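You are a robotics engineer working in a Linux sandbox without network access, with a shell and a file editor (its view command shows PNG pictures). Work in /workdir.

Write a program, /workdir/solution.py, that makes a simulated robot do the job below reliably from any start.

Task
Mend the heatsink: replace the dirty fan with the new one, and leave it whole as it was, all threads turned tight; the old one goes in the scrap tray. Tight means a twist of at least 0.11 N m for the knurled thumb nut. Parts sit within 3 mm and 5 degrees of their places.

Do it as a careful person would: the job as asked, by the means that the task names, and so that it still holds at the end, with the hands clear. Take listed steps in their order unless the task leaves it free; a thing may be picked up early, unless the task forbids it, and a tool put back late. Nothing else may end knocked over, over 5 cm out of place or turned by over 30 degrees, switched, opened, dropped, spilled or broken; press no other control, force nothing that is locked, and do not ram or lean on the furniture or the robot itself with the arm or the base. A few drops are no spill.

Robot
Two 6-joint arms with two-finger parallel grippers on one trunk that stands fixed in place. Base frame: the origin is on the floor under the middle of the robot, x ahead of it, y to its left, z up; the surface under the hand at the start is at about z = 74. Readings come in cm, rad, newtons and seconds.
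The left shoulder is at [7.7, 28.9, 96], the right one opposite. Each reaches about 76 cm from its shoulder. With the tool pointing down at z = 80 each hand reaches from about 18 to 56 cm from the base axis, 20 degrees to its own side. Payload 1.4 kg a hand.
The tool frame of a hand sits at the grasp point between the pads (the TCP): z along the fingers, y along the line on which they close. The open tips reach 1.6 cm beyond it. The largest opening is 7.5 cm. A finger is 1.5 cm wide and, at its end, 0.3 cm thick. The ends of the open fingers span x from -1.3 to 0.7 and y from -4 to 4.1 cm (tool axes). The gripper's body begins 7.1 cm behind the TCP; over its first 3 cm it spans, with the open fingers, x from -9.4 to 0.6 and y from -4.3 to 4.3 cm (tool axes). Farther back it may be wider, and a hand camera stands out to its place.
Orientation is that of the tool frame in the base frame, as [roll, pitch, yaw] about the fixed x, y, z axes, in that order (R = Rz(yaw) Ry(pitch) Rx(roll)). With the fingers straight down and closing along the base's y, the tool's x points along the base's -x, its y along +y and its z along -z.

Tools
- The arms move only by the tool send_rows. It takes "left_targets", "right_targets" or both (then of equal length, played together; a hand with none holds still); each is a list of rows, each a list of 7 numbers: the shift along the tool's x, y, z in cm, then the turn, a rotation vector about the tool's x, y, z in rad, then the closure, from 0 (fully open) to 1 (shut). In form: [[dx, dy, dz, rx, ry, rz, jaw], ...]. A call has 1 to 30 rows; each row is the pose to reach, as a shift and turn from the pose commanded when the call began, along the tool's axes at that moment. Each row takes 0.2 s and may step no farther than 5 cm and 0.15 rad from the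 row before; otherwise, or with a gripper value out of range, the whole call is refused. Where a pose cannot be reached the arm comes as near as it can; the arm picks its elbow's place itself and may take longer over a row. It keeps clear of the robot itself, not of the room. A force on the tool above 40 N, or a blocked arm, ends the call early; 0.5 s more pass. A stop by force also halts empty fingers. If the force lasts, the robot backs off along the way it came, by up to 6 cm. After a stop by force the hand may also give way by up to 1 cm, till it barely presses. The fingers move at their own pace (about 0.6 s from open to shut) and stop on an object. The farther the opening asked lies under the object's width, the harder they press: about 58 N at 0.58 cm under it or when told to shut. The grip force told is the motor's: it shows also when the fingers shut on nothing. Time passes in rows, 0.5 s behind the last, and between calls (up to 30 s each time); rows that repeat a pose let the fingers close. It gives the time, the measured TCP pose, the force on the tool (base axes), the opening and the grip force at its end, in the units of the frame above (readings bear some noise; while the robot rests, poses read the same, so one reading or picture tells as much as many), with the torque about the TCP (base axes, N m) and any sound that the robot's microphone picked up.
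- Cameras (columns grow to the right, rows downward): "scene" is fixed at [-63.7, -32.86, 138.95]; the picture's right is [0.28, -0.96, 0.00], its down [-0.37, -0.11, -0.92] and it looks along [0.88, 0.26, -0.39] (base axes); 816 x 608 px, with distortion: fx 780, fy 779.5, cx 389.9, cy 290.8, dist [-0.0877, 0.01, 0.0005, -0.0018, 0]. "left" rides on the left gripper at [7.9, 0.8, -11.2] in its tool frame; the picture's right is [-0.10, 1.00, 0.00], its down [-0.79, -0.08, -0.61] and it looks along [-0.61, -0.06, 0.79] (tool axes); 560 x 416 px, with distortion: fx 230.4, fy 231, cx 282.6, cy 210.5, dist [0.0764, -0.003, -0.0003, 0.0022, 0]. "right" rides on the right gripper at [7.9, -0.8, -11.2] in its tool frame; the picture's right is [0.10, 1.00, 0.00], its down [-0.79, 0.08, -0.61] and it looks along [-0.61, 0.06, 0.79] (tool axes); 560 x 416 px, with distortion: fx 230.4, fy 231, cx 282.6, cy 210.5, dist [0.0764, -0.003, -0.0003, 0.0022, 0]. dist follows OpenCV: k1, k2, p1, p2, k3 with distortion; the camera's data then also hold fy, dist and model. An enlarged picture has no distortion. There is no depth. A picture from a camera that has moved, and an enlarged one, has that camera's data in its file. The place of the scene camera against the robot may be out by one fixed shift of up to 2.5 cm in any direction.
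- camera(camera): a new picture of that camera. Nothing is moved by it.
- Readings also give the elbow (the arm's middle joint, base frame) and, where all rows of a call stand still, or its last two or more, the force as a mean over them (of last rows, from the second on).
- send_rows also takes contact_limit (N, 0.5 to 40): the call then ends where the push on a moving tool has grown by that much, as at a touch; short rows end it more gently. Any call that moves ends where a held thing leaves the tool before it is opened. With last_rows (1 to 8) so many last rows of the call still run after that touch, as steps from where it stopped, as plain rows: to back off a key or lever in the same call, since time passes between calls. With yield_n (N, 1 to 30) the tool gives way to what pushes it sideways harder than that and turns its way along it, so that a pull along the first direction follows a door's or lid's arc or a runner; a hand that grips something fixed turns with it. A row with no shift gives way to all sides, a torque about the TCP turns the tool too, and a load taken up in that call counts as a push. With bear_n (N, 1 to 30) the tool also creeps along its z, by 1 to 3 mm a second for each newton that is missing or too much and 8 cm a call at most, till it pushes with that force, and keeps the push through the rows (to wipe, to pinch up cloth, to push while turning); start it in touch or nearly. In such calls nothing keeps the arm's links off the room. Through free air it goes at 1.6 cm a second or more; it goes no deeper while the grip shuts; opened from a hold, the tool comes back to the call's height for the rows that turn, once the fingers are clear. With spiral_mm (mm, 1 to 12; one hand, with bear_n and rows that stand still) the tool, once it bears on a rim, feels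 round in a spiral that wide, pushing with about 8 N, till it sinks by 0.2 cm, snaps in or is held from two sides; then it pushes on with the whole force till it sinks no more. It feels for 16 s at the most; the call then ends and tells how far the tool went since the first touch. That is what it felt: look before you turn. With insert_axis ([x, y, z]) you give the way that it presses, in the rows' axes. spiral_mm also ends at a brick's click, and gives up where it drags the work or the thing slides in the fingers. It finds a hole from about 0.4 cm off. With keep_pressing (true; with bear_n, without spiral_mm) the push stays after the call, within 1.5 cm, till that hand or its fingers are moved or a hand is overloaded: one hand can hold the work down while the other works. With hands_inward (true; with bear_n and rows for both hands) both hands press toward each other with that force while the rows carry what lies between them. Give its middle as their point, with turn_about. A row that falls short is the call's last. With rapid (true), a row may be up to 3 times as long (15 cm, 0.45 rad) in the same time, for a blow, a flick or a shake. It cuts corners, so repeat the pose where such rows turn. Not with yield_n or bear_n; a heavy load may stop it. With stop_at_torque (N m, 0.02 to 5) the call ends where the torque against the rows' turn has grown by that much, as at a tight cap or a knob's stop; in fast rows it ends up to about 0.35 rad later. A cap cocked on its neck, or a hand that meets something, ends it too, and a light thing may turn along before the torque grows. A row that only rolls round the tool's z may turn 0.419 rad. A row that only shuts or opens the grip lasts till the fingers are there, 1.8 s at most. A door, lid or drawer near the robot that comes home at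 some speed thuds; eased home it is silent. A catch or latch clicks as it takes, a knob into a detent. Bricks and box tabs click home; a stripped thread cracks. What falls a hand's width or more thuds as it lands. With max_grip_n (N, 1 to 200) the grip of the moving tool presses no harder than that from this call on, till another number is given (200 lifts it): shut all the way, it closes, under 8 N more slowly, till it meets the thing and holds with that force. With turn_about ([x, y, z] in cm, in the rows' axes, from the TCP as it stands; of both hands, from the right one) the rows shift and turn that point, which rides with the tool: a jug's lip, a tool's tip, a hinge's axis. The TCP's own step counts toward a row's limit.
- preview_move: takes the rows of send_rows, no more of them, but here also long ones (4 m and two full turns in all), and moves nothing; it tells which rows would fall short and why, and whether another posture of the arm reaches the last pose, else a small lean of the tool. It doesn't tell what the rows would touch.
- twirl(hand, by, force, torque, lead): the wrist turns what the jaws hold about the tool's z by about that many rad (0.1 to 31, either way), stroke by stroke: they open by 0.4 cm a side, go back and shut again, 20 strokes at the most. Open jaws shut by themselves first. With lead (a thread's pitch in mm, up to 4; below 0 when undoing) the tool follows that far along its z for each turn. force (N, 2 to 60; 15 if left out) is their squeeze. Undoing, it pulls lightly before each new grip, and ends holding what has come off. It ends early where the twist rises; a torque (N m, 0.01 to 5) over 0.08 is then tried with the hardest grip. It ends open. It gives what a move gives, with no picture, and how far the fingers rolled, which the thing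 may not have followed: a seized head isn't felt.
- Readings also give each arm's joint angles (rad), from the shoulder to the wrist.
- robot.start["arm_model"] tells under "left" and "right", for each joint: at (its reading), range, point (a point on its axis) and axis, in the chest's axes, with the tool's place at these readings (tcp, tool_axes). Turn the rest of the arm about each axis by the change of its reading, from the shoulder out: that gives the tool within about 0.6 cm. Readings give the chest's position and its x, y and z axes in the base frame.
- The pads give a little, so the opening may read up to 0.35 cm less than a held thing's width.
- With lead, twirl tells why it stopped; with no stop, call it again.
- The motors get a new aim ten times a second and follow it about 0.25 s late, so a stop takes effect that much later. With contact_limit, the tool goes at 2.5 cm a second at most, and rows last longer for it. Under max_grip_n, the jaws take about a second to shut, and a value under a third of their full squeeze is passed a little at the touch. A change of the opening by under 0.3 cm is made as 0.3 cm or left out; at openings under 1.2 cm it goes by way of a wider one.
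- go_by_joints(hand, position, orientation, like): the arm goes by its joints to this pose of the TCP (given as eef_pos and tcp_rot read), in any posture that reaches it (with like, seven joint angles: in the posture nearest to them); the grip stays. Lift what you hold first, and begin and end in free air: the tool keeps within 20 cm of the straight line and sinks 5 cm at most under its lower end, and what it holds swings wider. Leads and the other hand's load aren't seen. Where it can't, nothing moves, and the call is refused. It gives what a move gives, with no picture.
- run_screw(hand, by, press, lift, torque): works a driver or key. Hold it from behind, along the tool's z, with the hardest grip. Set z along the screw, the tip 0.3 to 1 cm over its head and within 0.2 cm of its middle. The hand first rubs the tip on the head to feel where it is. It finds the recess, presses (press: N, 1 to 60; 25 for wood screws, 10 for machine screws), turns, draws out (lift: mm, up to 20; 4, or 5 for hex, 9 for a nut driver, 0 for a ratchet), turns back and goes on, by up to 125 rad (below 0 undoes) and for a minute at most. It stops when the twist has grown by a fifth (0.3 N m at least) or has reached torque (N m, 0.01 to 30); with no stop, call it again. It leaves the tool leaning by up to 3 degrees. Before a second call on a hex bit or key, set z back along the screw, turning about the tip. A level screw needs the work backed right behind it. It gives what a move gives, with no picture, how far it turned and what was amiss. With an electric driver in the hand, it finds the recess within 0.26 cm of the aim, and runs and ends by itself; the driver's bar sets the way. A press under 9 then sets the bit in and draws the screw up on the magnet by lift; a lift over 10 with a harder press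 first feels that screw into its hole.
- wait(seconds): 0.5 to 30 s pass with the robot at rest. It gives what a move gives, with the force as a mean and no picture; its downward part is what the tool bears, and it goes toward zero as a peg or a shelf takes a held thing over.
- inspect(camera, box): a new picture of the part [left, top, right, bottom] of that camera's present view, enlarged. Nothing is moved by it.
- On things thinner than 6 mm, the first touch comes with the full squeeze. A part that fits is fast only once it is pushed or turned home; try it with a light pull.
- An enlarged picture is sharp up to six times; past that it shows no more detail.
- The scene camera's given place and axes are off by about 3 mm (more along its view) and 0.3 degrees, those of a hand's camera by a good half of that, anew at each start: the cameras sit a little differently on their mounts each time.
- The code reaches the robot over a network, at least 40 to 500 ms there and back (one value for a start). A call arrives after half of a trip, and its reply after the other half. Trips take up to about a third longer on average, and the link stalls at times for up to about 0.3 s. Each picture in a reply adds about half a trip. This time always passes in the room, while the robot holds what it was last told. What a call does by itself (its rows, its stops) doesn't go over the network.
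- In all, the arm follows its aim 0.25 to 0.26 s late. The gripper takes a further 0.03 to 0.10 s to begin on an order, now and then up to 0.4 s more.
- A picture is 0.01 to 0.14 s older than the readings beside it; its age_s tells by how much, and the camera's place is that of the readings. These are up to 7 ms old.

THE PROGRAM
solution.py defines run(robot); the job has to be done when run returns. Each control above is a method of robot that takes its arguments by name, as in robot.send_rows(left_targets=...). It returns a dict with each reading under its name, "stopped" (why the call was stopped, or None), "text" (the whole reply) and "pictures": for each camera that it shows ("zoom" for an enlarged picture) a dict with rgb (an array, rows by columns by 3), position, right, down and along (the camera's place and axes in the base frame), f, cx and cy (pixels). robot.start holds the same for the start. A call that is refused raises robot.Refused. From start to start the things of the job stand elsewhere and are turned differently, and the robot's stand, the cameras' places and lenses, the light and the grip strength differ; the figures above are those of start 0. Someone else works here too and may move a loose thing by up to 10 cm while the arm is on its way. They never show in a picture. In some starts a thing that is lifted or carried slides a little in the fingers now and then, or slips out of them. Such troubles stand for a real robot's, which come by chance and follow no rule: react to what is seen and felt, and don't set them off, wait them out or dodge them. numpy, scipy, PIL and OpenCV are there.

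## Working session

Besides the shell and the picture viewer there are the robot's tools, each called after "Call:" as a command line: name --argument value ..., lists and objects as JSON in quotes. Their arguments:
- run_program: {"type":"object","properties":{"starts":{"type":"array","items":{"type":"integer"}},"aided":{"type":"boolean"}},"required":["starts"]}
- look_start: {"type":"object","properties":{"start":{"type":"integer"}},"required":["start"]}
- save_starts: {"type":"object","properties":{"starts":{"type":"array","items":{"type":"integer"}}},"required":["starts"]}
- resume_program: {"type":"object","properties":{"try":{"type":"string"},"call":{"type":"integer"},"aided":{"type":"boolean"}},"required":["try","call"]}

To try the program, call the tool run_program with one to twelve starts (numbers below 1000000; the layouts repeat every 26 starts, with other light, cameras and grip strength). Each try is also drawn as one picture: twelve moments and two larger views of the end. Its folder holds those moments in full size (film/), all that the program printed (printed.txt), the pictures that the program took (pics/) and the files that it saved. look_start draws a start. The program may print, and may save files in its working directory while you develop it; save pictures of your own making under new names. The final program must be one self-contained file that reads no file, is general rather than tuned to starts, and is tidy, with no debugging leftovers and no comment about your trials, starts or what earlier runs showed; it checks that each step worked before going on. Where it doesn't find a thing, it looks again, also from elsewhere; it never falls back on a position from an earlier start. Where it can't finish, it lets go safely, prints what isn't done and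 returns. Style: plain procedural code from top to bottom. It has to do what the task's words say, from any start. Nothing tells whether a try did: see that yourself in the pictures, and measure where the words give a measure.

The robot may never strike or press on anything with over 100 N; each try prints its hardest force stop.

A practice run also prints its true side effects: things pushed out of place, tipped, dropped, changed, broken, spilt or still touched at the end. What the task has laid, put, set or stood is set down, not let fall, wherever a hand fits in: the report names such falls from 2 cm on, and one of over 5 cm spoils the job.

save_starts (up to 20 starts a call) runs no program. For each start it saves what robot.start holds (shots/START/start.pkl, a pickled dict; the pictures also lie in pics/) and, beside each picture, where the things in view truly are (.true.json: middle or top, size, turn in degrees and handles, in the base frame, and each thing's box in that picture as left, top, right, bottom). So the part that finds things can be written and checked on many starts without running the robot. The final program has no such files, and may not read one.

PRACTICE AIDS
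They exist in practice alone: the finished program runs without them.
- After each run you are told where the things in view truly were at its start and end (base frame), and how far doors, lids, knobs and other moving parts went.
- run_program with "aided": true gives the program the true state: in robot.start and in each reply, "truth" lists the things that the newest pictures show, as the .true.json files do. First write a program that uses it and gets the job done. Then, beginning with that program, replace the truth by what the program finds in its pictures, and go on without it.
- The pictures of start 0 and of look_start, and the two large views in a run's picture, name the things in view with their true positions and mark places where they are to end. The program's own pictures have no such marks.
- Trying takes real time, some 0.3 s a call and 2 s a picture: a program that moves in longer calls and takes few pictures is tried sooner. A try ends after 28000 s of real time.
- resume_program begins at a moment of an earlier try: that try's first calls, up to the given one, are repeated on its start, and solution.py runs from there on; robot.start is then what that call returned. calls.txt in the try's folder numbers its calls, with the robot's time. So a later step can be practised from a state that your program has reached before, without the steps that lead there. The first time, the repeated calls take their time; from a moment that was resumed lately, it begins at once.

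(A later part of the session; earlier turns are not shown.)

```bash
cd /workdir; cat src/c_vision.py src/d_arm.py
```

```text
# ---------------------------------------------------------------- finding outlines in pictures
# A picture carries 'camera', the camera's pose in the base frame, and 'free', a mask of the pixels
# that the robot's own hand does not cover.

def project(picture, points):
    X = app(inv(picture['camera']), points)
    z = np.maximum(X[..., 2], 0.5)
    x, y = X[..., 0] / z, X[..., 1] / z
    if 'dist' in picture:
        k1, k2, p1, p2, _ = picture['dist']
        r = np.minimum(x * x + y * y, 4)
        k = 1 + k1 * r + k2 * r * r
        x, y = x * k + 2 * p1 * x * y + p2 * (r + 2 * x * x), y * k + p1 * (r + 2 * y * y) + 2 * p2 * x * y
    return np.stack([picture['cx'] + picture['f'] * x, picture['cy'] + picture.get('fy', picture['f']) * y], -1) - 0.5


def sample(image, uv):
    uv = uv.astype(np.float32)
    return cv2.remap(image, uv[..., 0], uv[..., 1], cv2.INTER_LINEAR, borderMode=cv2.BORDER_CONSTANT)


def cover(picture, solids):
    """A copy of the picture in which the convex solids (lists of points) count as covered."""
    free = picture.get('free', np.ones(picture['rgb'].shape[:2], np.float32)).copy()
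    free[:4], free[-4:], free[:, :4], free[:, -4:] = 0, 0, 0, 0
    for points in solids:
        uv = np.clip(project(picture, points), -1e4, 1e4).astype(np.int32)
        cv2.fillConvexPoly(free, cv2.convexHull(uv), 0)
    return dict(picture, free=free)


def visible(picture, T, outline):
    """The outline's points that show: base-frame places, pixels, pixel normals and kinds."""
    E = outline(app(inv(T), picture['camera'][:3, 3]))
    places = app(T, E[:, :3])
    uv = project(picture, places)
    along, outward = (project(picture, app(T, E[:, :3] + 0.01 * E[:, k:k + 3])) - uv for k in (3, 6))
    normals = unit(along)[:, ::-1] * [-1, 1]
    normals *= np.where((normals * outward).sum(1) < 0, -1, 1)[:, None]
    keep = sample(picture['free'], uv[None])[0] > 0.99
    return places[keep], uv[keep], normals[keep], E[keep, 9:], keep


def nearest_edges(image, uv, normals, polarity, width, reach):
    """For each point, how many pixels along its normal the best edge lies, and whether there is one.
    A wire is a pair of opposite edges, width pixels to either side."""
    steps = np.arange(-reach - 1, reach + 1.01, 0.5)
    along = (normals[:, ::-1] * [-1, 1])[:, None]
    changes = []
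    for side in (-1, 1):
        rays = uv[:, None] + normals[:, None] * (steps + side * width[:, None])[..., None]
        profile = sum(sample(image, rays + k * along) for k in (-2, -1, 0, 1, 2)) / 5
        changes.append(profile[:, 2:] - profile[:, :-2])
    pair = (changes[0] * changes[1]).mean(2) * np.where(width > 0, -1, 1)[:, None]
    slope = np.where(polarity[:, None] == 0, np.sqrt(np.maximum(pair, -0.3 * pair)), changes[0].mean(2) * polarity[:, None])
    peaks = (slope[:, 1:-1] >= slope[:, :-2]) & (slope[:, 1:-1] > slope[:, 2:])
    merit = np.where(peaks, slope[:, 1:-1], 0) * np.exp(-0.5 * (steps[2:-2] / (reach + 0.5)) ** 2)
    row, best = np.arange(len(uv)), merit.argmax(1) + 1
    a, b, c = slope[row, best - 1], slope[row, best], slope[row, best + 1]
    offset = steps[best + 1] + np.clip(0.25 * (a - c) / np.minimum(a - 2 * b + c, -1e-6), -0.5, 0.5)
    return offset, (merit.max(1) > 0) & (b > 1.2 + 0.015 * profile[row, best + 1].mean(1))


def fit(picture, T, outline, spread, reaches=(8, 6, 4, 3, 2, 2, 1.5)):
    """Draws pose T onto the picture's edges; spread is how far it may be off (cm and rad, base axes).
    Gives the pose, the share of outline points that lie on an edge, and the fit's information matrix."""
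    image = cv2.GaussianBlur(picture['rgb'].astype(np.float32), (0, 0), 0.8)
    first, stiffness = T, np.diag(0.5 / np.array(spread) ** 2)
    for reach in reaches:
        places, uv, normals, kinds, keep = visible(picture, T, outline)
        if len(uv) < 30:
            return first, 0.0, np.zeros((6, 6))
        widths = kinds[:, 1] * picture['f'] / app(inv(picture['camera']), places)[:, 2]
        offset, found = nearest_edges(image, uv, normals, kinds[:, 0], widths, reach)
        pull = np.stack([((project(picture, places + 1e-4 * e) - uv) * normals).sum(1) * 1e4 for e in np.eye(3)], 1)
        J = np.c_[pull, np.cross(places - T[:3, 3], pull)]
        step = np.zeros(6)
        for width in (0.5, 0.35, 0.25, 0.2):
            weight = found / (1 + ((offset - J @ step) / max(width * reach, 0.6)) ** 2) ** 2
            information = (J.T * weight) @ J
            step = np.linalg.solve(information + stiffness, (J.T * weight) @ offset + stiffness @ diff(first, T))
        T = shift(T, step)
    DBG.update(keep=keep, q=uv + normals * offset[:, None], n=normals, J=J, inl=found & (abs(offset - J @ step) < 0.8), uv=uv)
    return T, float((found & (abs(offset - J @ step) < 0.8)).mean()), information


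def from_above(picture, centre, radius, cell):
    """The picture redrawn on the level square round centre (rows along x), and which cells it shows."""
    steps = np.arange(-round(radius / cell), round(radius / cell) + 1) * cell
    ground = centre + np.stack(np.meshgrid(steps, steps, [0], indexing='ij'), -1)[:, :, 0]
    uv = project(picture, ground)
    blur = 0.4 * cell * picture['f'] / norm(picture['camera'][:3, 3] - centre)
    image = cv2.GaussianBlur(picture['rgb'].astype(np.float32), (0, 0), max(blur, 0.5))
    ahead = app(inv(picture['camera']), ground)[..., 2] > 2
    return sample(image, uv), (sample(picture['free'], uv) > 0.99) & ahead


def search(picture, guesses, outline, size, radius, count=4):
    """Slides each guessed pose up to radius over the level; gives the poses that meet most edges."""
    cell = max(size[:2]) / 22
    half = int((np.hypot(*size[:2]) + size[2] * 1.5) / cell)
    centre, eye = app(guesses[0], (0, 0, size[2])), picture['camera'][:3, 3]
    image, shown = from_above(picture, centre, radius + half * cell, cell)
    image = np.log(image + 25)
    gx, gy = (cv2.Sobel(image, cv2.CV_32F, 1 - k, k) / 8 for k in (1, 0))
    field = np.dstack([(gx * gx - gy * gy).mean(2), 2 * (gx * gy).mean(2)])
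    field /= np.linalg.norm(field, axis=2, keepdims=True) + 0.02 ** 2
    field = cv2.GaussianBlur(field * cv2.erode(np.float32(shown), np.ones((3, 3)))[..., None], (0, 0), 1.0)
    found = []
    for T in guesses:
        E = outline(app(inv(T), eye))
        a, b = (app(T, E[:, :3] + 0.01 * k * E[:, 3:6]) - eye for k in (0, 1))
        a, b = ((eye + p * ((centre[2] - eye[2]) / p[:, 2:]) - centre)[:, :2] / cell for p in (a, b))
        angle = 2 * np.arctan2(*(b - a).T[::-1])
        template = np.zeros((2 * half + 1, 2 * half + 1, 2), np.float32)
        np.add.at(template, tuple(np.clip(np.round(a).astype(int) + half, 0, 2 * half).T),
                  -np.c_[np.cos(angle), np.sin(angle)] / len(E))
        score = cv2.matchTemplate(field, template, cv2.TM_CCORR)
        i, j = np.nonzero(score >= cv2.dilate(score, np.ones((9, 9))))
        for k in np.argsort(-score[i, j])[:count]:
            step = (np.array([i[k], j[k]]) - (len(score) - 1) / 2) * cell
            found.append((score[i[k], j[k]], shift(T, np.r_[step, 0, 0, 0, 0])))
    found.sort(key=lambda item: -item[0])
    DBG['scores'] = [s for s, _ in found[:count]]
    return [T for _, T in found[:count]]


def has_tint(picture, T, kind):
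    if kind not in TINT:
        return True
    a, b, z, low, high = TINT[kind]
    uv = project(picture, app(T, corners(a, b, z, z)))[None]
    colours = sample(cv2.blur(picture['rgb'], (3, 3)), uv)[0][sample(picture['free'], uv)[0] > 0.99] + 3.0
    return len(colours) > 0 and low < np.median(colours[:, 2] / colours[:, 0]) < high


def detect(picture, kind, guesses, radius, spread, count=4):
    """The best fit of a thing within radius of the guessed poses: pose, share and information."""
    outline, best = OUTLINE[kind], (guesses[0], 0.0, None)
    scale = picture['f'] * max(SIZE[kind][:2]) / norm(picture['camera'][:3, 3] - guesses[0][:3, 3])
    reaches = [max(r * np.clip(scale / 140, 0.5, 1.6), 2) for r in (10, 8, 6, 4, 3, 2, 1)] + [1.5]
    for T in search(picture, guesses, outline, SIZE[kind], radius, count):
        result = fit(picture, T, outline, spread, reaches)
        if result[1] > best[1] and visible(picture, result[0], outline)[4].mean() > 0.45 and has_tint(picture, result[0], kind):
            best = result
    return best


def turned(T, kind, span=None):
    """Pose T at turns about its axis: all that look different, or those within span degrees."""
    step = 4 if kind == 'guard' else 6
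    if span is None:
        return [T @ spin(a) for a in np.arange(0, TURNS[kind], step)]
    return [T @ spin(a) for a in step * np.arange(-(span // step), span // step + 1) if abs(a) < TURNS[kind]]
DBG = {}


# ---------------------------------------------------------------- the arms
# The arms are not where they read. A Kalman filter learns their errors, and the heatsink's place,
# from every picture of the heatsink's base plate.

S = {}
JOINTS = [0, 1, 3, 4, 5, 6]
PER_ARM = 36


def reading(reply, hand):
    return pose(Rotation.from_euler('xyz', reply[hand + '_tcp_rot']).as_matrix(), reply[hand + '_eef_pos'])


def camera_pose(picture):
    return rigid([picture['right'], picture['down'], picture['along']], picture['position'])


def setup(robot):
    S.update(robot=robot, errors=np.zeros(2 * PER_ARM + 3), doubt=np.eye(2 * PER_ARM + 3), things={})
    for i, hand in enumerate(HANDS):
        lens, tool = robot.start['pictures'][hand], reading(robot.start, hand)
        mount = inv(tool) @ camera_pose(lens)
        S[hand] = dict(name=hand, model=robot.start['arm_model'][hand], lens=lens, given=mount, mount=mount,
                       columns=np.arange(PER_ARM) + i * PER_ARM, command=tool, adrift=True, width=7.5,
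                       load=None, looks=0, gauged=False, trained=False)
    note(robot.start)


def note(reply):
    for hand in HANDS:
        if hand + '_tcp_rot' in reply:
            S[hand].update(read=reading(reply, hand), joints=np.array(reply[hand + '_joint angles'])[JOINTS],
                           opening=reply[hand + '_opening'], twist=reply[hand + '_torque'][2])
    return reply


def call(control, **arguments):
    return note(getattr(S['robot'], control)(**arguments))


def chain(arm, joints):
    """Tool pose, Jacobian, joint axes and points on them at these joint angles."""
    model, T, axes, points = arm['model'], pose(p=(0, 0, 96)), [], []
    for i, angle in zip(JOINTS, joints):
        axis, point = unit(np.array(model['axis'][i])), np.array(model['point'][i])
        axes.append(T[:3, :3] @ axis)
        points.append(app(T, point))
        R = rotv(axis * (angle - model['at'][i]))
        T = T @ pose(R, point - R @ point)
    T, axes, points = T @ rigid(model['tool_axes'], model['tcp']), np.array(axes), np.array(points)
    return T, np.vstack([np.cross(axes, T[:3, 3] - points).T, axes.T]), axes, points


def bearing(arm, place):
    d = place[:2] - np.array(arm['model']['point'][0][:2])
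    return np.degrees(np.arctan2(d[1], d[0]))


def heading(arm, T):
    """The tool's turn about the vertical, counted from the side on which the wrist can reach it."""
    ahead = bearing(arm, T[:3, 3])
    return ahead + wrap(np.degrees(np.arctan2(-T[0, 1], T[1, 1])) - ahead)


def joints_for(arm, T):
    """Joint angles for tool pose T, and how far they keep from their stops (below 0: out of reach)."""
    ahead = bearing(arm, T[:3, 3])
    joints = np.array([rad(ahead), 0.6, 1.3, 1.2, 1.57, rad(heading(arm, T) - ahead)])
    low, high = np.array(arm['model']['range'])[JOINTS].T
    for _ in range(20):
        tool, J = chain(arm, joints)[:2]
        miss = diff(T, tool)
        if abs(miss).max() < 1e-3:
            return joints, min(((joints - low) * [1, 1, 0.6, 1, 1, 1]).min(),
                               ((high - joints) * [1, 1, 1, 2, 1, 1.5]).min())
        step = np.linalg.solve(J.T @ J + 1e-9 * np.eye(6), J.T @ miss)
        joints = joints + step * min(1, 0.4 / abs(step).max())
    return joints, -1.0


def lever(offset):
    """How a small shift and turn about a point moves a frame at this offset from it."""
    A = np.eye(6)
    A[:3, 3:] = np.cross(np.eye(3), offset).T
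    return A


def sensitivity(arm, joints):
    """How the tool's pose depends on the errors: the joints' offsets, scales and sag, the arm's
    stand, the tool's seat, and a part that holds only near the present posture."""
    T, J, axes, points = chain(arm, joints)
    middle = [0.5 if arm['name'] == 'right' else -0.5, 0.7, 1.2, 1.3, 1.57, 0]
    sag = (np.cross(points[5] - points, [0, 0, -1.0]) * axes).sum(1)
    F = np.zeros((6, len(S['errors'])))
    F[:, arm['columns']] = np.c_[J * rad(2), J * (joints - middle) * rad(0.2), J * sag * rad(0.06),
                                 lever(T[:3, 3] - [42, 0, 80]) * np.repeat([0.5, rad(0.5)], 3),
                                 np.kron(np.eye(2), T[:3, :3]) * np.repeat([0.05, rad(0.3)], 3),
                                 np.diag([0.1, 0.1, 0.06, rad(0.15), rad(0.15), rad(0.15)])]
    return F, J


def where(arm):
    """The tool's true pose as well as it is known, with the play in the shoulder."""
    F, J = sensitivity(arm, arm['joints'])
    lag = np.linalg.solve(J, diff(arm['command'], arm['read']))[0]
    return shift(arm['read'], F @ S['errors'] - J[:, 0] * rad(0.14) * np.tanh(lag / rad(0.1)))


def aim(arm, T):
    """The command that takes the tool to the true pose T."""
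    command = T
    for _ in range(2):
        command = shift(T, -sensitivity(arm, joints_for(arm, command)[0])[0] @ S['errors'])
    return command


def learn(arm, seen, information):
    """Updates the errors and the heatsink's place from the pose in which the heatsink was seen."""
    sink, P = S['things']['sink'], S['doubt']
    miss = diff(seen, sink['pose'])
    H = -lever(sink['pose'][:3, 3] - where(arm)[:3, 3]) @ sensitivity(arm, arm['joints'])[0]
    H[[0, 1, 5], [-3, -2, -1]] = 1, 1, rad(3)
    noise = 0.5 * np.linalg.inv(information + 1e-3 * np.eye(6)) + np.diag([0.01] * 3 + [0.0005] * 3) ** 2
    surprise = miss @ np.linalg.solve(H @ P @ H.T + noise, miss)
    P[-3:, -3:] += np.eye(3) * (4 if surprise > 40 and arm['trained'] else 1e-4)
    gain = P @ H.T @ np.linalg.inv(H @ P @ H.T + noise)
    S['errors'] += gain @ miss
    S['doubt'] = P - gain @ H @ P
    x, y, turn = S['errors'][-3:]
    sink['pose'] = shift(sink['pose'], [x, y, 0, 0, 0, turn * rad(3)])
    S['errors'][-3:] = 0
    DBG['learn'] = (miss, surprise)


def path(arm, A, B, step):
    """Poses from A to B, at most step cm and 0.14 rad apart, that keep the wrist off its stop."""
    a, b = heading(arm, A), heading(arm, B)
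    level = rz(-a) @ A[:3, :3]
    lean, way = logr(rz(-b) @ B[:3, :3] @ level.T), B[:3, 3] - A[:3, 3]
    n = int(max(norm(way) / step, norm(lean + [0, 0, rad(b - a)]) / 0.14)) + 1
    return [pose(rz(a + (b - a) * s) @ rotv(lean * s) @ level, A[:3, 3] + way * s) for s in np.arange(1, n + 1) / n]


def send(arm, commands, step=3.0, **options):
    """Runs the arm through the commands; raises RuntimeError if it is stopped or falls short."""
    commands = [C for A, B in zip([arm['command']] + commands, commands) for C in path(arm, A, B, step)]
    while commands:
        batch, commands, before = commands[:30], commands[30:], arm['joints']
        rows = [inv(arm['command']) @ C for C in batch]
        rows = [np.r_[R[:3, 3], logr(R[:3, :3]), 1 - arm['width'] / 7.5].tolist() for R in rows]
        reply = call('send_rows', **{arm['name'] + '_targets': rows}, **options)
        arm['command'] = batch[-1]
        local, fade = arm['columns'][-6:], np.exp(-0.03 - norm(arm['joints'] - before))
        S['errors'][local] *= fade
        S['doubt'][local] *= fade
        S['doubt'][:, local] *= fade
        S['doubt'][local, local] += 1 - fade ** 2
        trouble = reply['stopped'] or next((key for key in reply if 'out of reach' in key), None)
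        if trouble:
            arm.update(command=arm['read'], adrift=True)
            raise RuntimeError(trouble)


def move(arm, T, step=0.4):
    send(arm, [aim(arm, T)], step)


def jaws(arm, width, force=200):
    arm['width'] = width
    send(arm, [arm['command']], max_grip_n=force)


def settle(arm, T, tolerance):
    """Takes out what the joints' friction leaves of the way to T."""
    for _ in range(4):
        miss = diff(T, where(arm))
        if norm(miss[:3]) > 1.2:
            raise RuntimeError('the hand is held up')
        if norm(miss[:2]) < tolerance and abs(miss[2]) < 1.5 * tolerance:
            return
        send(arm, [shift(arm['command'], 0.8 * miss)] * 2)


# ---------------------------------------------------------------- getting about

def place_of(name):
    thing = S['things'][name]
    return S['things']['sink']['pose'] @ thing['pose'] if thing['mounted'] else thing['pose']


def kind_of(name):
    return 'nut' if 'nut' in name else name


def solid(name, T, margin=0.0):
    a, b, high = SIZE[kind_of(name)]
    return app(T, corners(a + margin, b + margin, high + margin, -margin))


def pinch(point, yaw, tilt):
    """The tool leaning by tilt degrees, with the lowest corners of its fingers level with the point."""
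    t = rad(tilt)
    low = max(1.58 * np.cos(t) + 0.7 * np.sin(t), 1.5 * np.cos(t) - 0.45 * np.sin(t))
    return pose(rz(yaw) @ rotv([0, -t, 0]) @ np.diag([-1.0, 1, -1]), point + rz(yaw) @ [-0.12 - 0.01 * tilt, 0, low])


def hand_points(width):
    """Points on the fingers, the gripper's body and the camera, in the tool's frame."""
    fingers = ((0.7, 1.55, 0.3), (-0.45, 1.45, 0.3), (0.7, 0, 0.4), (-1.65, 0, 0.4), (0.7, -2.2, 1),
               (-3.6, -2.2, 1), (0.7, -4.7, 2), (-3, -4.7, 2), (-6.2, -4.7, 2))
    camera = ((3.5, -12), (6.2, -12.3), (9.6, -9.7), (11.3, -11.9))
    return np.array([(x, s * (width / 2 + thick), z) for s in (-1, 1) for x, z, thick in fingers]
                    + [(x, y, z) for x in (-9.4, -7, -4.4, -2, 0.6) for y in (-4.6, -2.3, 0, 2.3, 4.6) for z in (-7.1, -11)]
                    + [(x, y, z) for x, z in camera for y in (-3, 0, 3)])


def rise_needed(T, points, skip=(), gap=0.8):
    """How much higher than T the points must be to clear the robot's shelf and the things by gap."""
    points, need = app(T, points), 0.0
    boxes = [(pose(p=(0, 0, TABLE)), (15, 45, 12))]
    for name, thing in S['things'].items():
        if name not in skip and not thing['mounted'] and name not in (S['left']['load'], S['right']['load']):
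            sizes = [(8, 6.5, 1), (6, 4.2, 5.8), (3.4, 3.4, 11.6)] if name == 'sink' else [SIZE[kind_of(name)]]
            level = pose(rz(yaw_of(thing['pose'])), thing['pose'][:3, 3])
            boxes += [(level, size) for size in sizes]
    for frame, (a, b, high) in boxes:
        local = app(inv(frame), points)
        over = (abs(local[:, 0]) < a + gap) & (abs(local[:, 1]) < b + gap)
        if over.any():
            need = max(need, high + gap - local[over, 2].min())
    return need


def effort(arm, T, width, skip=(), rise=0.0):
    """The cost of working at T and up to rise above it; 30 or more: it collides or is out of reach."""
    margin = min(joints_for(arm, up(T, z))[1] for z in {0.0, rise})
    hit = rise_needed(T, hand_points(width), skip)
    return (100 * (margin < 0.12) + 30 * (hit > 0) + 10 * hit + 10 * max(0, 0.45 - margin)
            + abs(heading(arm, T) - bearing(arm, T[:3, 3])) / 150)


def travel(arm, T, width=None):
    """Goes up, over whatever is in the way, and down to T."""
    start = where(arm)
    points = hand_points(max(arm['opening'], width or 0))
    if arm['load']:
        points = np.vstack([points, solid(arm['load'], arm['held'])])
    way = [start] + path(arm, start, T, 1.5)
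    z = np.array([X[2, 3] + rise_needed(X, points, gap=1.5) for X in way])
    z = np.max([z, np.r_[z[1:], 0], np.r_[0, z[:-1]]], 0)
    z = np.minimum(np.maximum.accumulate(z), np.maximum.accumulate(z[::-1])[::-1])
    commands = []
    for X, height in zip(way, z):
        outward = rz(bearing(arm, X[:3, 3])) @ [0, -1, 0]
        leaning = (shift(up(X, height - X[2, 3]), np.r_[0, 0, 0, rad(a) * outward]) for a in range(0, 41, 4))
        commands.append(aim(arm, next((L for L in leaning if joints_for(arm, L)[1] > 0.1), X)))
    if z[0] > start[2, 3] + 0.3 or arm['adrift']:
        send(arm, commands[:1], 1.0)
    if arm['adrift']:
        call('go_by_joints', hand=arm['name'], position=commands[0][:3, 3].tolist(),
             orientation=Rotation.from_matrix(commands[0][:3, :3]).as_euler('xyz').tolist(),
             like=np.insert(arm['joints'], 2, 0).tolist())
        arm['adrift'] = False
    if width is not None:
        arm['width'] = width
    send(arm, commands[1:] + [aim(arm, T)], 1.8)


def park(arm):
    home = pinch(np.array([27, 37 if arm['name'] == 'left' else -37, TABLE + 26]), 0, 0)
    if norm(diff(where(arm), home)[:3]) > 4:
        travel(arm, home)
```

```bash
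cd /workdir; cat src/e_look.py src/f_parts.py
```

```text
# ---------------------------------------------------------------- looking

ENOUGH = {'sink': 0.8, 'rest': 0.75, 'tray': 0.7, 'new fan': 0.6, 'dirty fan': 0.6, 'filter': 0.55,
          'guard': 0.58, 'nut': 0.55}
MAP_MIDDLE, MAP_RADIUS, MAP_CELL = np.array([42, 0, TABLE]), 34, 0.5
MAP_PLACES = MAP_MIDDLE + np.moveaxis(np.mgrid[-68:69, -68:69, 0:1][..., 0], 0, -1) * MAP_CELL
FINGER_SOLIDS = ([(-4.1, 0, -2.65), (-1.75, -0.12, 0.1), (-0.45, -0.14, 1.4), (0.85, -0.1, 1.55),
                  (0.85, 0.25, 1.55), (0.85, 0.75, -1.4), (-4.1, 0.9, -2.65)],
                 [(0.85, 0.75, -1.4), (0.85, 2.1, -4.7), (0.85, 0, -1.4), (-4.1, 0, -2.65), (-6.3, 0, -4.7),
                  (-9.4, 0, -7.1), (-9.4, 3, -7.1), (0.85, 2.6, -7.1)])


def develop(arm, picture, bare=False):
    """The picture with the camera's true pose and, unless bare, the hand and its load masked."""
    tool = where(arm)
    picture = dict(picture, camera=tool @ arm['mount'] @ inv(arm['given']) @ inv(arm['read']) @ camera_pose(picture))
    solids = [app(tool, (np.array(P) + [0, arm['opening'] / 2, 0]) * [1, s, 1]) for P in FINGER_SOLIDS for s in (-1, 1)]
    solids.append(app(tool, corners(5.3, 9, -5.5, -13) + [-5.3, 0, 0]))
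    if arm['load']:
        solids.append(solid(arm['load'], tool @ arm['held'], 0.25))
    return cover(picture, [] if bare else solids)


def snap(arm, points=None):
    """A picture of the hand's camera, enlarged round the points if any are given."""
    if points is None:
        return call('camera', camera=arm['name'])['pictures'][arm['name']]
    uv = project(dict(arm['lens'], camera=where(arm) @ arm['mount']), points)
    size = np.array(arm['lens']['rgb'].shape[1::-1])
    low = np.clip(uv.min(0), 0, size - 40)
    box = np.r_[low, np.clip(uv.max(0), low + 40, size)].astype(int).tolist()
    return call('inspect', camera=arm['name'], box=box)['pictures']['zoom']


def calibrate_mount(arm):
    """Finds how the camera sits on the hand from the outline of the fingers."""
    tool = where(arm)
    picture = develop(arm, snap(arm, app(tool, corners(3, arm['opening'] / 2 + 2, 2, -4))), bare=True)
    seen, share, _ = fit(picture, tool, lambda eye: finger_outline(arm['opening']),
                         (0.4, 0.4, 0.4, 0.006, 0.006, 0.006), (12, 9, 6, 4, 3, 2, 1.5))
    if share > 0.6:
        arm['mount'] = inv(seen) @ tool @ arm['mount']
    return share > 0.75


def sink_in(arm, raw, radius=0):
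    """The heatsink's pose and the fit's information in a picture, or None."""
    picture, sink, spread = develop(arm, raw), place_of('sink'), (1, 1, 1, 0.03, 0.03, 0.05)
    seen, share, information = fit(picture, sink, sink_outline, spread)
    if share < ENOUGH['sink'] and radius:
        seen, share, information = detect(picture, 'sink', turned(sink, 'sink', 88), radius, 2 * np.array(spread))
    DBG['sink'] = share
    return (seen, information) if share >= ENOUGH['sink'] else None


def see_sink(arm):
    """Brings the arm's errors and the heatsink's place up to date. The hand must not touch anything."""
    before = place_of('sink')
    raw = snap(arm, solid('sink', before, 1.0))
    sight = sink_in(arm, raw, 4)
    if sight is None:
        S['things']['sink']['sure'] = False
        raise RuntimeError('the heatsink is not where it was')
    learn(arm, *sight)
    if arm['trained'] and norm(diff(place_of('sink'), before) * [1, 1, 0, 0, 0, 5]) > 0.6:
        raise RuntimeError('the heatsink has moved')
    return raw


def remember(name, T, mounted=False):
    S['things'][name] = dict(pose=inv(place_of('sink')) @ T if mounted else T, mounted=mounted, sure=True)


def sight_of(arm, name, expected, spread, radius, raw=None, bare=False):
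    """The thing's pose near the expected one, or None."""
    kind = kind_of(name)
    picture = develop(arm, raw or snap(arm, solid(name, expected, 1.0 + 0.4 * radius)), bare)
    if kind in ('rest', 'tray'):
        picture = cover(picture, [solid(other, place_of(other), 0.3) for other in ('guard', 'filter', 'dirty fan', 'sink')
                                  if other in S['things']])
    seen, share, _ = fit(picture, expected, OUTLINE[kind], spread)
    if share < ENOUGH[kind] + 0.15:
        seen, share, _ = max((seen, share, None), detect(picture, kind, turned(expected, kind, 12), radius, spread),
                             key=lambda result: result[1])
    S['picture'] = picture
    DBG['sight'] = (picture, seen, share)
    return seen if share >= ENOUGH[kind] and has_tint(picture, seen, kind) else None


def hub_label(T, radius):
    """The writing on the hub of the fan at T, from the last picture, in the fan's own axes."""
    steps = np.arange(-radius, radius, 0.025)
    grid = np.stack(np.meshgrid(steps, steps, [2.44]), -1)[:, :, 0]
    grey = sample(S['picture']['rgb'].astype(np.float32).mean(2), project(S['picture'], app(T, grid)))
    inside = np.hypot(grid[..., 0], grid[..., 1]) < 0.95
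    return cv2.GaussianBlur(np.where(inside, grey, np.median(grey[inside])), (0, 0), 1)


def locate(arm, name):
    """Looks at a thing from close by and notes its pose; raises RuntimeError if it has left its place."""
    thing, expected = S['things'][name], place_of(name)
    slack = (0.5, 0.5, 0.1, 0.005, 0.005, 0.001) if kind_of(name) == 'nut' else (0.5, 0.5, 0.4, 0.03, 0.03, 0.1)
    seen = sight_of(arm, name, expected, slack, 2.5)
    if seen is None:
        thing['sure'] = False
        raise RuntimeError('the %s is not where it was' % name)
    if name == 'dirty fan' and thing['mounted']:
        S['label'] = hub_label(seen, 0.9)
    if name == 'new fan' and 'label' in S:
        seen = max((seen @ spin(a) for a in (0, 90, 180, 270)),
                   key=lambda T: cv2.matchTemplate(hub_label(T, 1.05), S['label'], cv2.TM_CCOEFF_NORMED).max())
    remember(name, seen, thing['mounted'])
    return seen


def check_hold(arm, raw=None):
    """Measures how the load lies in the fingers now."""
    name, tool = arm['load'], where(arm)
    slack = (0.3, 0.3, 0.1, 0.01, 0.01, 0.001) if kind_of(name) == 'nut' else (0.3, 0.3, 0.3, 0.1, 0.1, 0.1)
    seen = sight_of(arm, name, tool @ arm['held'], slack, 1.0, raw, bare=True)
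    if seen is None:
        raise RuntimeError('the %s does not show in the hand' % name)
    arm['held'] = inv(tool) @ seen


def use(arm):
    """Clears the way for an arm and, the first time, learns its errors round the heatsink."""
    park(S['left' if arm['name'] == 'right' else 'right'])
    if arm['trained']:
        return
    for turn, height, tilt in ((0, 17, 0), (-65, 15, 0), (65, 15, 0), (0, 13, 24)):
        point = app(place_of('sink'), (0, 0, height))
        views = [pinch(point, bearing(arm, point) + k * turn, t) for k in (1, 0.5) for t in range(tilt, 41, 8)]
        view = next((T for T in views if effort(arm, T, 7.5) < 3), None)
        if view is not None:
            travel(arm, view, 7.5)
            see_sink(arm)
    arm['trained'] = True


def pick_out(arm, raw, names):
    """Notes those of the big things that show in a wide picture."""
    for name in names:
        picture = develop(arm, raw)
        if name != 'sink':
            sink = place_of('sink')
            picture = cover(picture, [solid('sink', sink, 0.3), app(sink, corners(3.5, 3.5, 11.3))])
        loose = 2.0 if name == 'sink' else 0.6
        guesses = [turned(pose(p=(42, 0, TABLE + z)), name) for z in ((-2, 2) if name == 'sink' else (0,))]
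        seen, share, _ = max((detect(picture, name, g, 34, loose * np.array([1, 1, 1, 0.03, 0.03, 0.2])) for g in guesses),
                             key=lambda result: result[1])
        if share > ENOUGH[name] + 0.1:
            remember(name, pose(rz(yaw_of(seen)), (*seen[:2, 3], TABLE)))


def chart_table(arm, raw):
    """Adds to the map of bare table what this picture shows of it: smooth, bright and joined to the heatsink."""
    image, shown = from_above(develop(arm, raw), MAP_MIDDLE, MAP_RADIUS, MAP_CELL)
    level = np.log(image + 25)
    slope = np.hypot(cv2.Sobel(level, cv2.CV_32F, 1, 0), cv2.Sobel(level, cv2.CV_32F, 0, 1)).max(2) / 8
    local = abs(app(inv(place_of('sink')), MAP_PLACES))
    ring = shown & (abs(np.maximum(local[..., 0] - 8, local[..., 1] - 6.5) - 2) < 1)
    if ring.any():
        bright = image.mean(2) > 0.6 * np.percentile(image.mean(2)[ring], 75)
        patches = cv2.connectedComponents(np.uint8(shown & bright & (slope < 0.035)), connectivity=4)[1]
        S['bare'] = S.get('bare', False) | np.isin(patches, patches[ring & (patches > 0)])


def survey(names):
    """Looks over the table with both hands, from as many places as it takes to find the things."""
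    for x, y, yaw in ((32, 13, -40), (32, 13, 40), (30, 13, 0), (28, 25, 0), (36, 2, 0), (26, 2, -80), (26, 2, 80)):
        for side, hand in ((1, 'left'), (-1, 'right')):
            arm, missing = S[hand], [name for name in names if not S['things'].get(name, {}).get('sure')]
            if not missing and all(S[h]['looks'] > 1 for h in HANDS):
                return
            view = pinch(np.array([x, side * y, TABLE + 23]), side * yaw, 0)
            if abs(y) < 13 or 'sink' in S['things'] and any(S[h]['trained'] for h in HANDS):
                park(S['left' if hand == 'right' else 'right'])
            travel(arm, view, None if arm['load'] else 7.5)
            arm['looks'] += 1
            if not arm['gauged'] and not arm['trained']:
                arm['gauged'] = calibrate_mount(arm)
            raw = snap(arm)
            if 'sink' in missing:
                pick_out(arm, raw, ['sink'])
                S['doubt'][-3:, -3:] += 9 * np.eye(3)
            if S['things'].get('sink', {}).get('sure'):
                sight = sink_in(arm, raw, 8)
                if sight:
                    learn(arm, *sight)
                    chart_table(arm, raw)
                    pick_out(arm, raw, [name for name in missing if name != 'sink'])
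    missing = [name for name in names if not S['things'].get(name, {}).get('sure')]
    if missing:
        raise RuntimeError('not found: ' + ', '.join(missing))


# ---------------------------------------------------------------- carrying parts

STUDS = {'first nut': (2.5, 2.5), 'second nut': (-2.5, -2.5)}
STUD_TIP = 9.8
SEAT = {'dirty fan': 5.8, 'new fan': 5.8, 'filter': 8.3, 'guard': 9.0, 'nut': 9.15}
# How high above a part's foot the fingers end, how wide they open for it, and what they read on it.
GRASP = {'dirty fan': (0.9, 7.5, 5.96), 'new fan': (0.9, 7.5, 5.96), 'filter': (0.27, 7.5, 5.96),
         'guard': (0.27, 7.5, 5.57), 'nut': (1.05, 3.6, 1.66)}
NUT_TILT = 13
PECKS = [(0, 0), (0, 0), (0.12, 0), (-0.12, 0), (0, 0.12), (0, -0.12), (0.2, 0.1), (-0.2, -0.1)]


def holder(name):
    return next((S[hand] for hand in HANDS if S[hand]['load'] == name), None)


def holds(arm, name):
    return abs(arm['opening'] - GRASP[kind_of(name)][2]) < 0.25


def on_base(base, T):
    return T if base is None else place_of(base) @ T


def choose(name, base, goals):
    """The arm, its pose on the part and the goal that cost least. Goals are (extra cost, pose on base)."""
    kind, arm = kind_of(name), holder(name)
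    height, width, _ = GRASP[kind]
    plans = []
    if arm:
        grasps = [(0, arm, inv(arm['held']))]
    else:
        source, grasps = place_of(name), []
        skip, rise = (('sink',), STUD_TIP + 1 - SEAT[kind]) if S['things'][name]['mounted'] else ((name, 'rest', 'tray'), 3.5)
        for hand in HANDS:
            for tilt in (NUT_TILT, 0, 26) if kind == 'nut' else (8, 0, 16, 24, 31, 37, -10):
                for side in range(0, 360, 45 if kind == 'nut' else 90):
                    grasp = pinch(np.array([0, 0, height]), side, tilt)
                    cost = effort(S[hand], source @ grasp, width, skip, rise) + abs(tilt - 10) / 15
                    grasps += [(cost + 0.5 * (not S[hand]['trained']), S[hand], grasp)] * (cost < 100)
    for cost, arm, grasp in sorted(grasps, key=lambda item: item[0])[:24]:
        rise = STUD_TIP + 1.2 - SEAT[kind] if base == 'sink' else 3.0
        plans += [(cost + extra + effort(arm, on_base(base, goal) @ grasp, width, (name, base), rise), arm, grasp, goal)
                  for extra, goal in goals]
    plan = min(plans, key=lambda item: item[0], default=(100,))
    DBG['plan'] = plan
    if plan[0] >= 100:
        raise RuntimeError('no arm can take the %s there' % name)
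    return plan


def fetch(name, base, goals):
    """Gets the part into a hand that can take it to one of the goals; gives the arm and the goal."""
    if holder(name):
        _, arm, _, goal = choose(name, base, goals)
        return arm, goal
    kind = kind_of(name)
    for _ in range(4):
        _, arm, grasp, goal = choose(name, base, goals)
        use(arm)
        planned, mounted = place_of(name), S['things'][name]['mounted']
        travel(arm, up(planned @ grasp, 3.5), GRASP[kind][1])
        if mounted:
            see_sink(arm)
        if norm(diff(locate(arm, name), planned) * [1, 1, 1, 6, 6, 6]) < 1.5:
            break
    move(arm, up(place_of(name) @ grasp, 0.6))
    if mounted:
        see_sink(arm)
    part = locate(arm, name)
    move(arm, part @ grasp, 0.2)
    settle(arm, part @ grasp, 0.06 if mounted else 0.1)
    jaws(arm, 0, 25)
    if not holds(arm, name):
        raise RuntimeError('the fingers did not close on the %s' % name)
    arm.update(load=name, held=inv(where(arm)) @ part)
    arm['held'][1, 3] = 0
    move(arm, up(part @ grasp, STUD_TIP + 1.2 - SEAT[kind] if mounted else 2.5), 0.25)
    remember(name, where(arm) @ arm['held'])
    if mounted:
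        see_sink(arm)
    return arm, goal


def let_go(arm, T, mounted=False):
    """Opens the fingers on the load, which rests at T, and lifts the hand clear."""
    name = arm['load']
    if not holds(arm, name):
        raise RuntimeError('the %s has left the fingers' % name)
    jaws(arm, GRASP[kind_of(name)][1])
    arm['load'] = None
    remember(name, T, mounted)
    send(arm, [up(arm['command'], 3.0)], 0.6)


def lay(name, base, goals):
    """Sets a part down at one of the goals and sees that it lies there."""
    find(name)
    find(base)
    arm, goal = fetch(name, base, goals)
    travel(arm, up(on_base(base, goal) @ inv(arm['held']), 3.0))
    if base:
        planned = place_of(base)
        if norm(diff(locate(arm, base), planned)[:2]) > 1.5:
            raise RuntimeError('the %s has moved' % base)
    if name != 'guard':
        check_hold(arm)
    target = on_base(base, goal)
    move(arm, up(target @ inv(arm['held']), -0.4), 0.25)
    let_go(arm, target)
    seen = locate(arm, name)
    if norm(diff(seen, target)[:2]) > 2 or lean_of(seen) > 10:
        raise RuntimeError('the %s does not lie well' % name)


def load_on_sink(arm):
    """The pose of the load in the heatsink's frame, by sight alone: it holds while the load touches."""
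    sight = sink_in(arm, snap(arm, solid('sink', place_of('sink'), 1.0)))
    if kind_of(arm['load']) != 'nut':
        check_hold(arm)
    return inv(sight[0] if sight else place_of('sink')) @ where(arm) @ arm['held']


def peck(arm, goal, depth, entered):
    """Lowers the load from over the studs' tips until it goes on by at least entered cm."""
    def tool(height, offset=(0, 0)):
        part = place_of('sink') @ up(goal, STUD_TIP + height - goal[2, 3])
        return shift(part, np.r_[rz(heading(arm, where(arm))) @ (*offset, 0), 0, 0, 0]) @ inv(arm['held'])

    travel(arm, tool(1.2))
    for offset in PECKS:
        see_sink(arm)
        check_hold(arm)
        move(arm, tool(0.3, offset), 0.2)
        see_sink(arm)
        settle(arm, tool(0.25, offset), 0.05)
        DBG['hover'] = diff(where(arm), tool(0.25))
        send(arm, [up(arm['command'], -0.25 - depth)], 0.15)
        part = load_on_sink(arm)
        DBG['peck'](part, goal)
        if part[2, 3] < STUD_TIP - entered and lean_of(part) < 3 and norm(diff(part, goal)[:2]) < 0.25:
            return
        move(arm, tool(1.2), 0.3)
    raise RuntimeError('the %s does not go onto the studs' % arm['load'])


def seated(name):
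    T = S['things'][name]['pose']
    return (S['things'][name]['mounted'] and norm(T[:2, 3]) < 0.2 and abs(T[2, 3] - SEAT[name]) < 0.2
            and lean_of(T) < 3 and abs(wrap(yaw_of(T), 90)) < 3)


def mount(name):
    """Puts a part onto the studs, turned as the one before it was if an arm can, and sees that it sits."""
    find('sink')
    find(name)
    goals = [((20 if name == 'new fan' else 0.6) * (a != 0), pose(rz(a), (0, 0, SEAT[name]))) for a in (0, 90, 180, 270)]
    arm, goal = fetch(name, 'sink', goals)
    peck(arm, goal, 0.7, 0.3)
    move(arm, place_of('sink') @ up(goal, -0.4) @ inv(arm['held']), 0.25)
    DBG['peck'](load_on_sink(arm), goal)
    let_go(arm, place_of('sink') @ goal, mounted=True)
    see_sink(arm)
    locate(arm, name)
    if not seated(name):
        raise RuntimeError('the %s does not sit flat' % name)


def free_places(name, count=8):
    """Goals on bare table, with room round them, near the heatsink."""
    bare = S['bare'].copy()
    for other, thing in S['things'].items():
        if other != name and not thing['mounted'] and not holder(other):
            local, (a, b, _) = abs(app(inv(thing['pose']), MAP_PLACES)), SIZE[kind_of(other)]
            bare &= (local[..., 0] > a) | (local[..., 1] > b)
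    room = cv2.distanceTransform(np.uint8(bare), cv2.DIST_L2, 5) * MAP_CELL - SIZE[kind_of(name)][0]
    distance = np.linalg.norm((MAP_PLACES - place_of('sink')[:3, 3])[..., :2], axis=2)
    cost = 2 * np.maximum(0, 3.5 - room) + 50 * (room < 1) + 0.2 * distance + 0.1 * np.hypot(MAP_PLACES[..., 0], MAP_PLACES[..., 1])
    places = []
    for _ in range(count):
        best = np.unravel_index(cost.argmin(), cost.shape)
        places.append((cost[best], MAP_PLACES[best]))
        cost[np.linalg.norm(MAP_PLACES - MAP_PLACES[best], axis=2) < 3] = 1000
    return [(extra - places[0][0], pose(rz(a), place)) for extra, place in places for a in range(0, 360, 45)]


def find(name):
    if name is None or holder(name) or S['things'][name]['sure']:
        return
    if name in ('sink', 'rest', 'tray', 'new fan'):
        return survey([name])
    raise ValueError('the %s is lost' % name)
```

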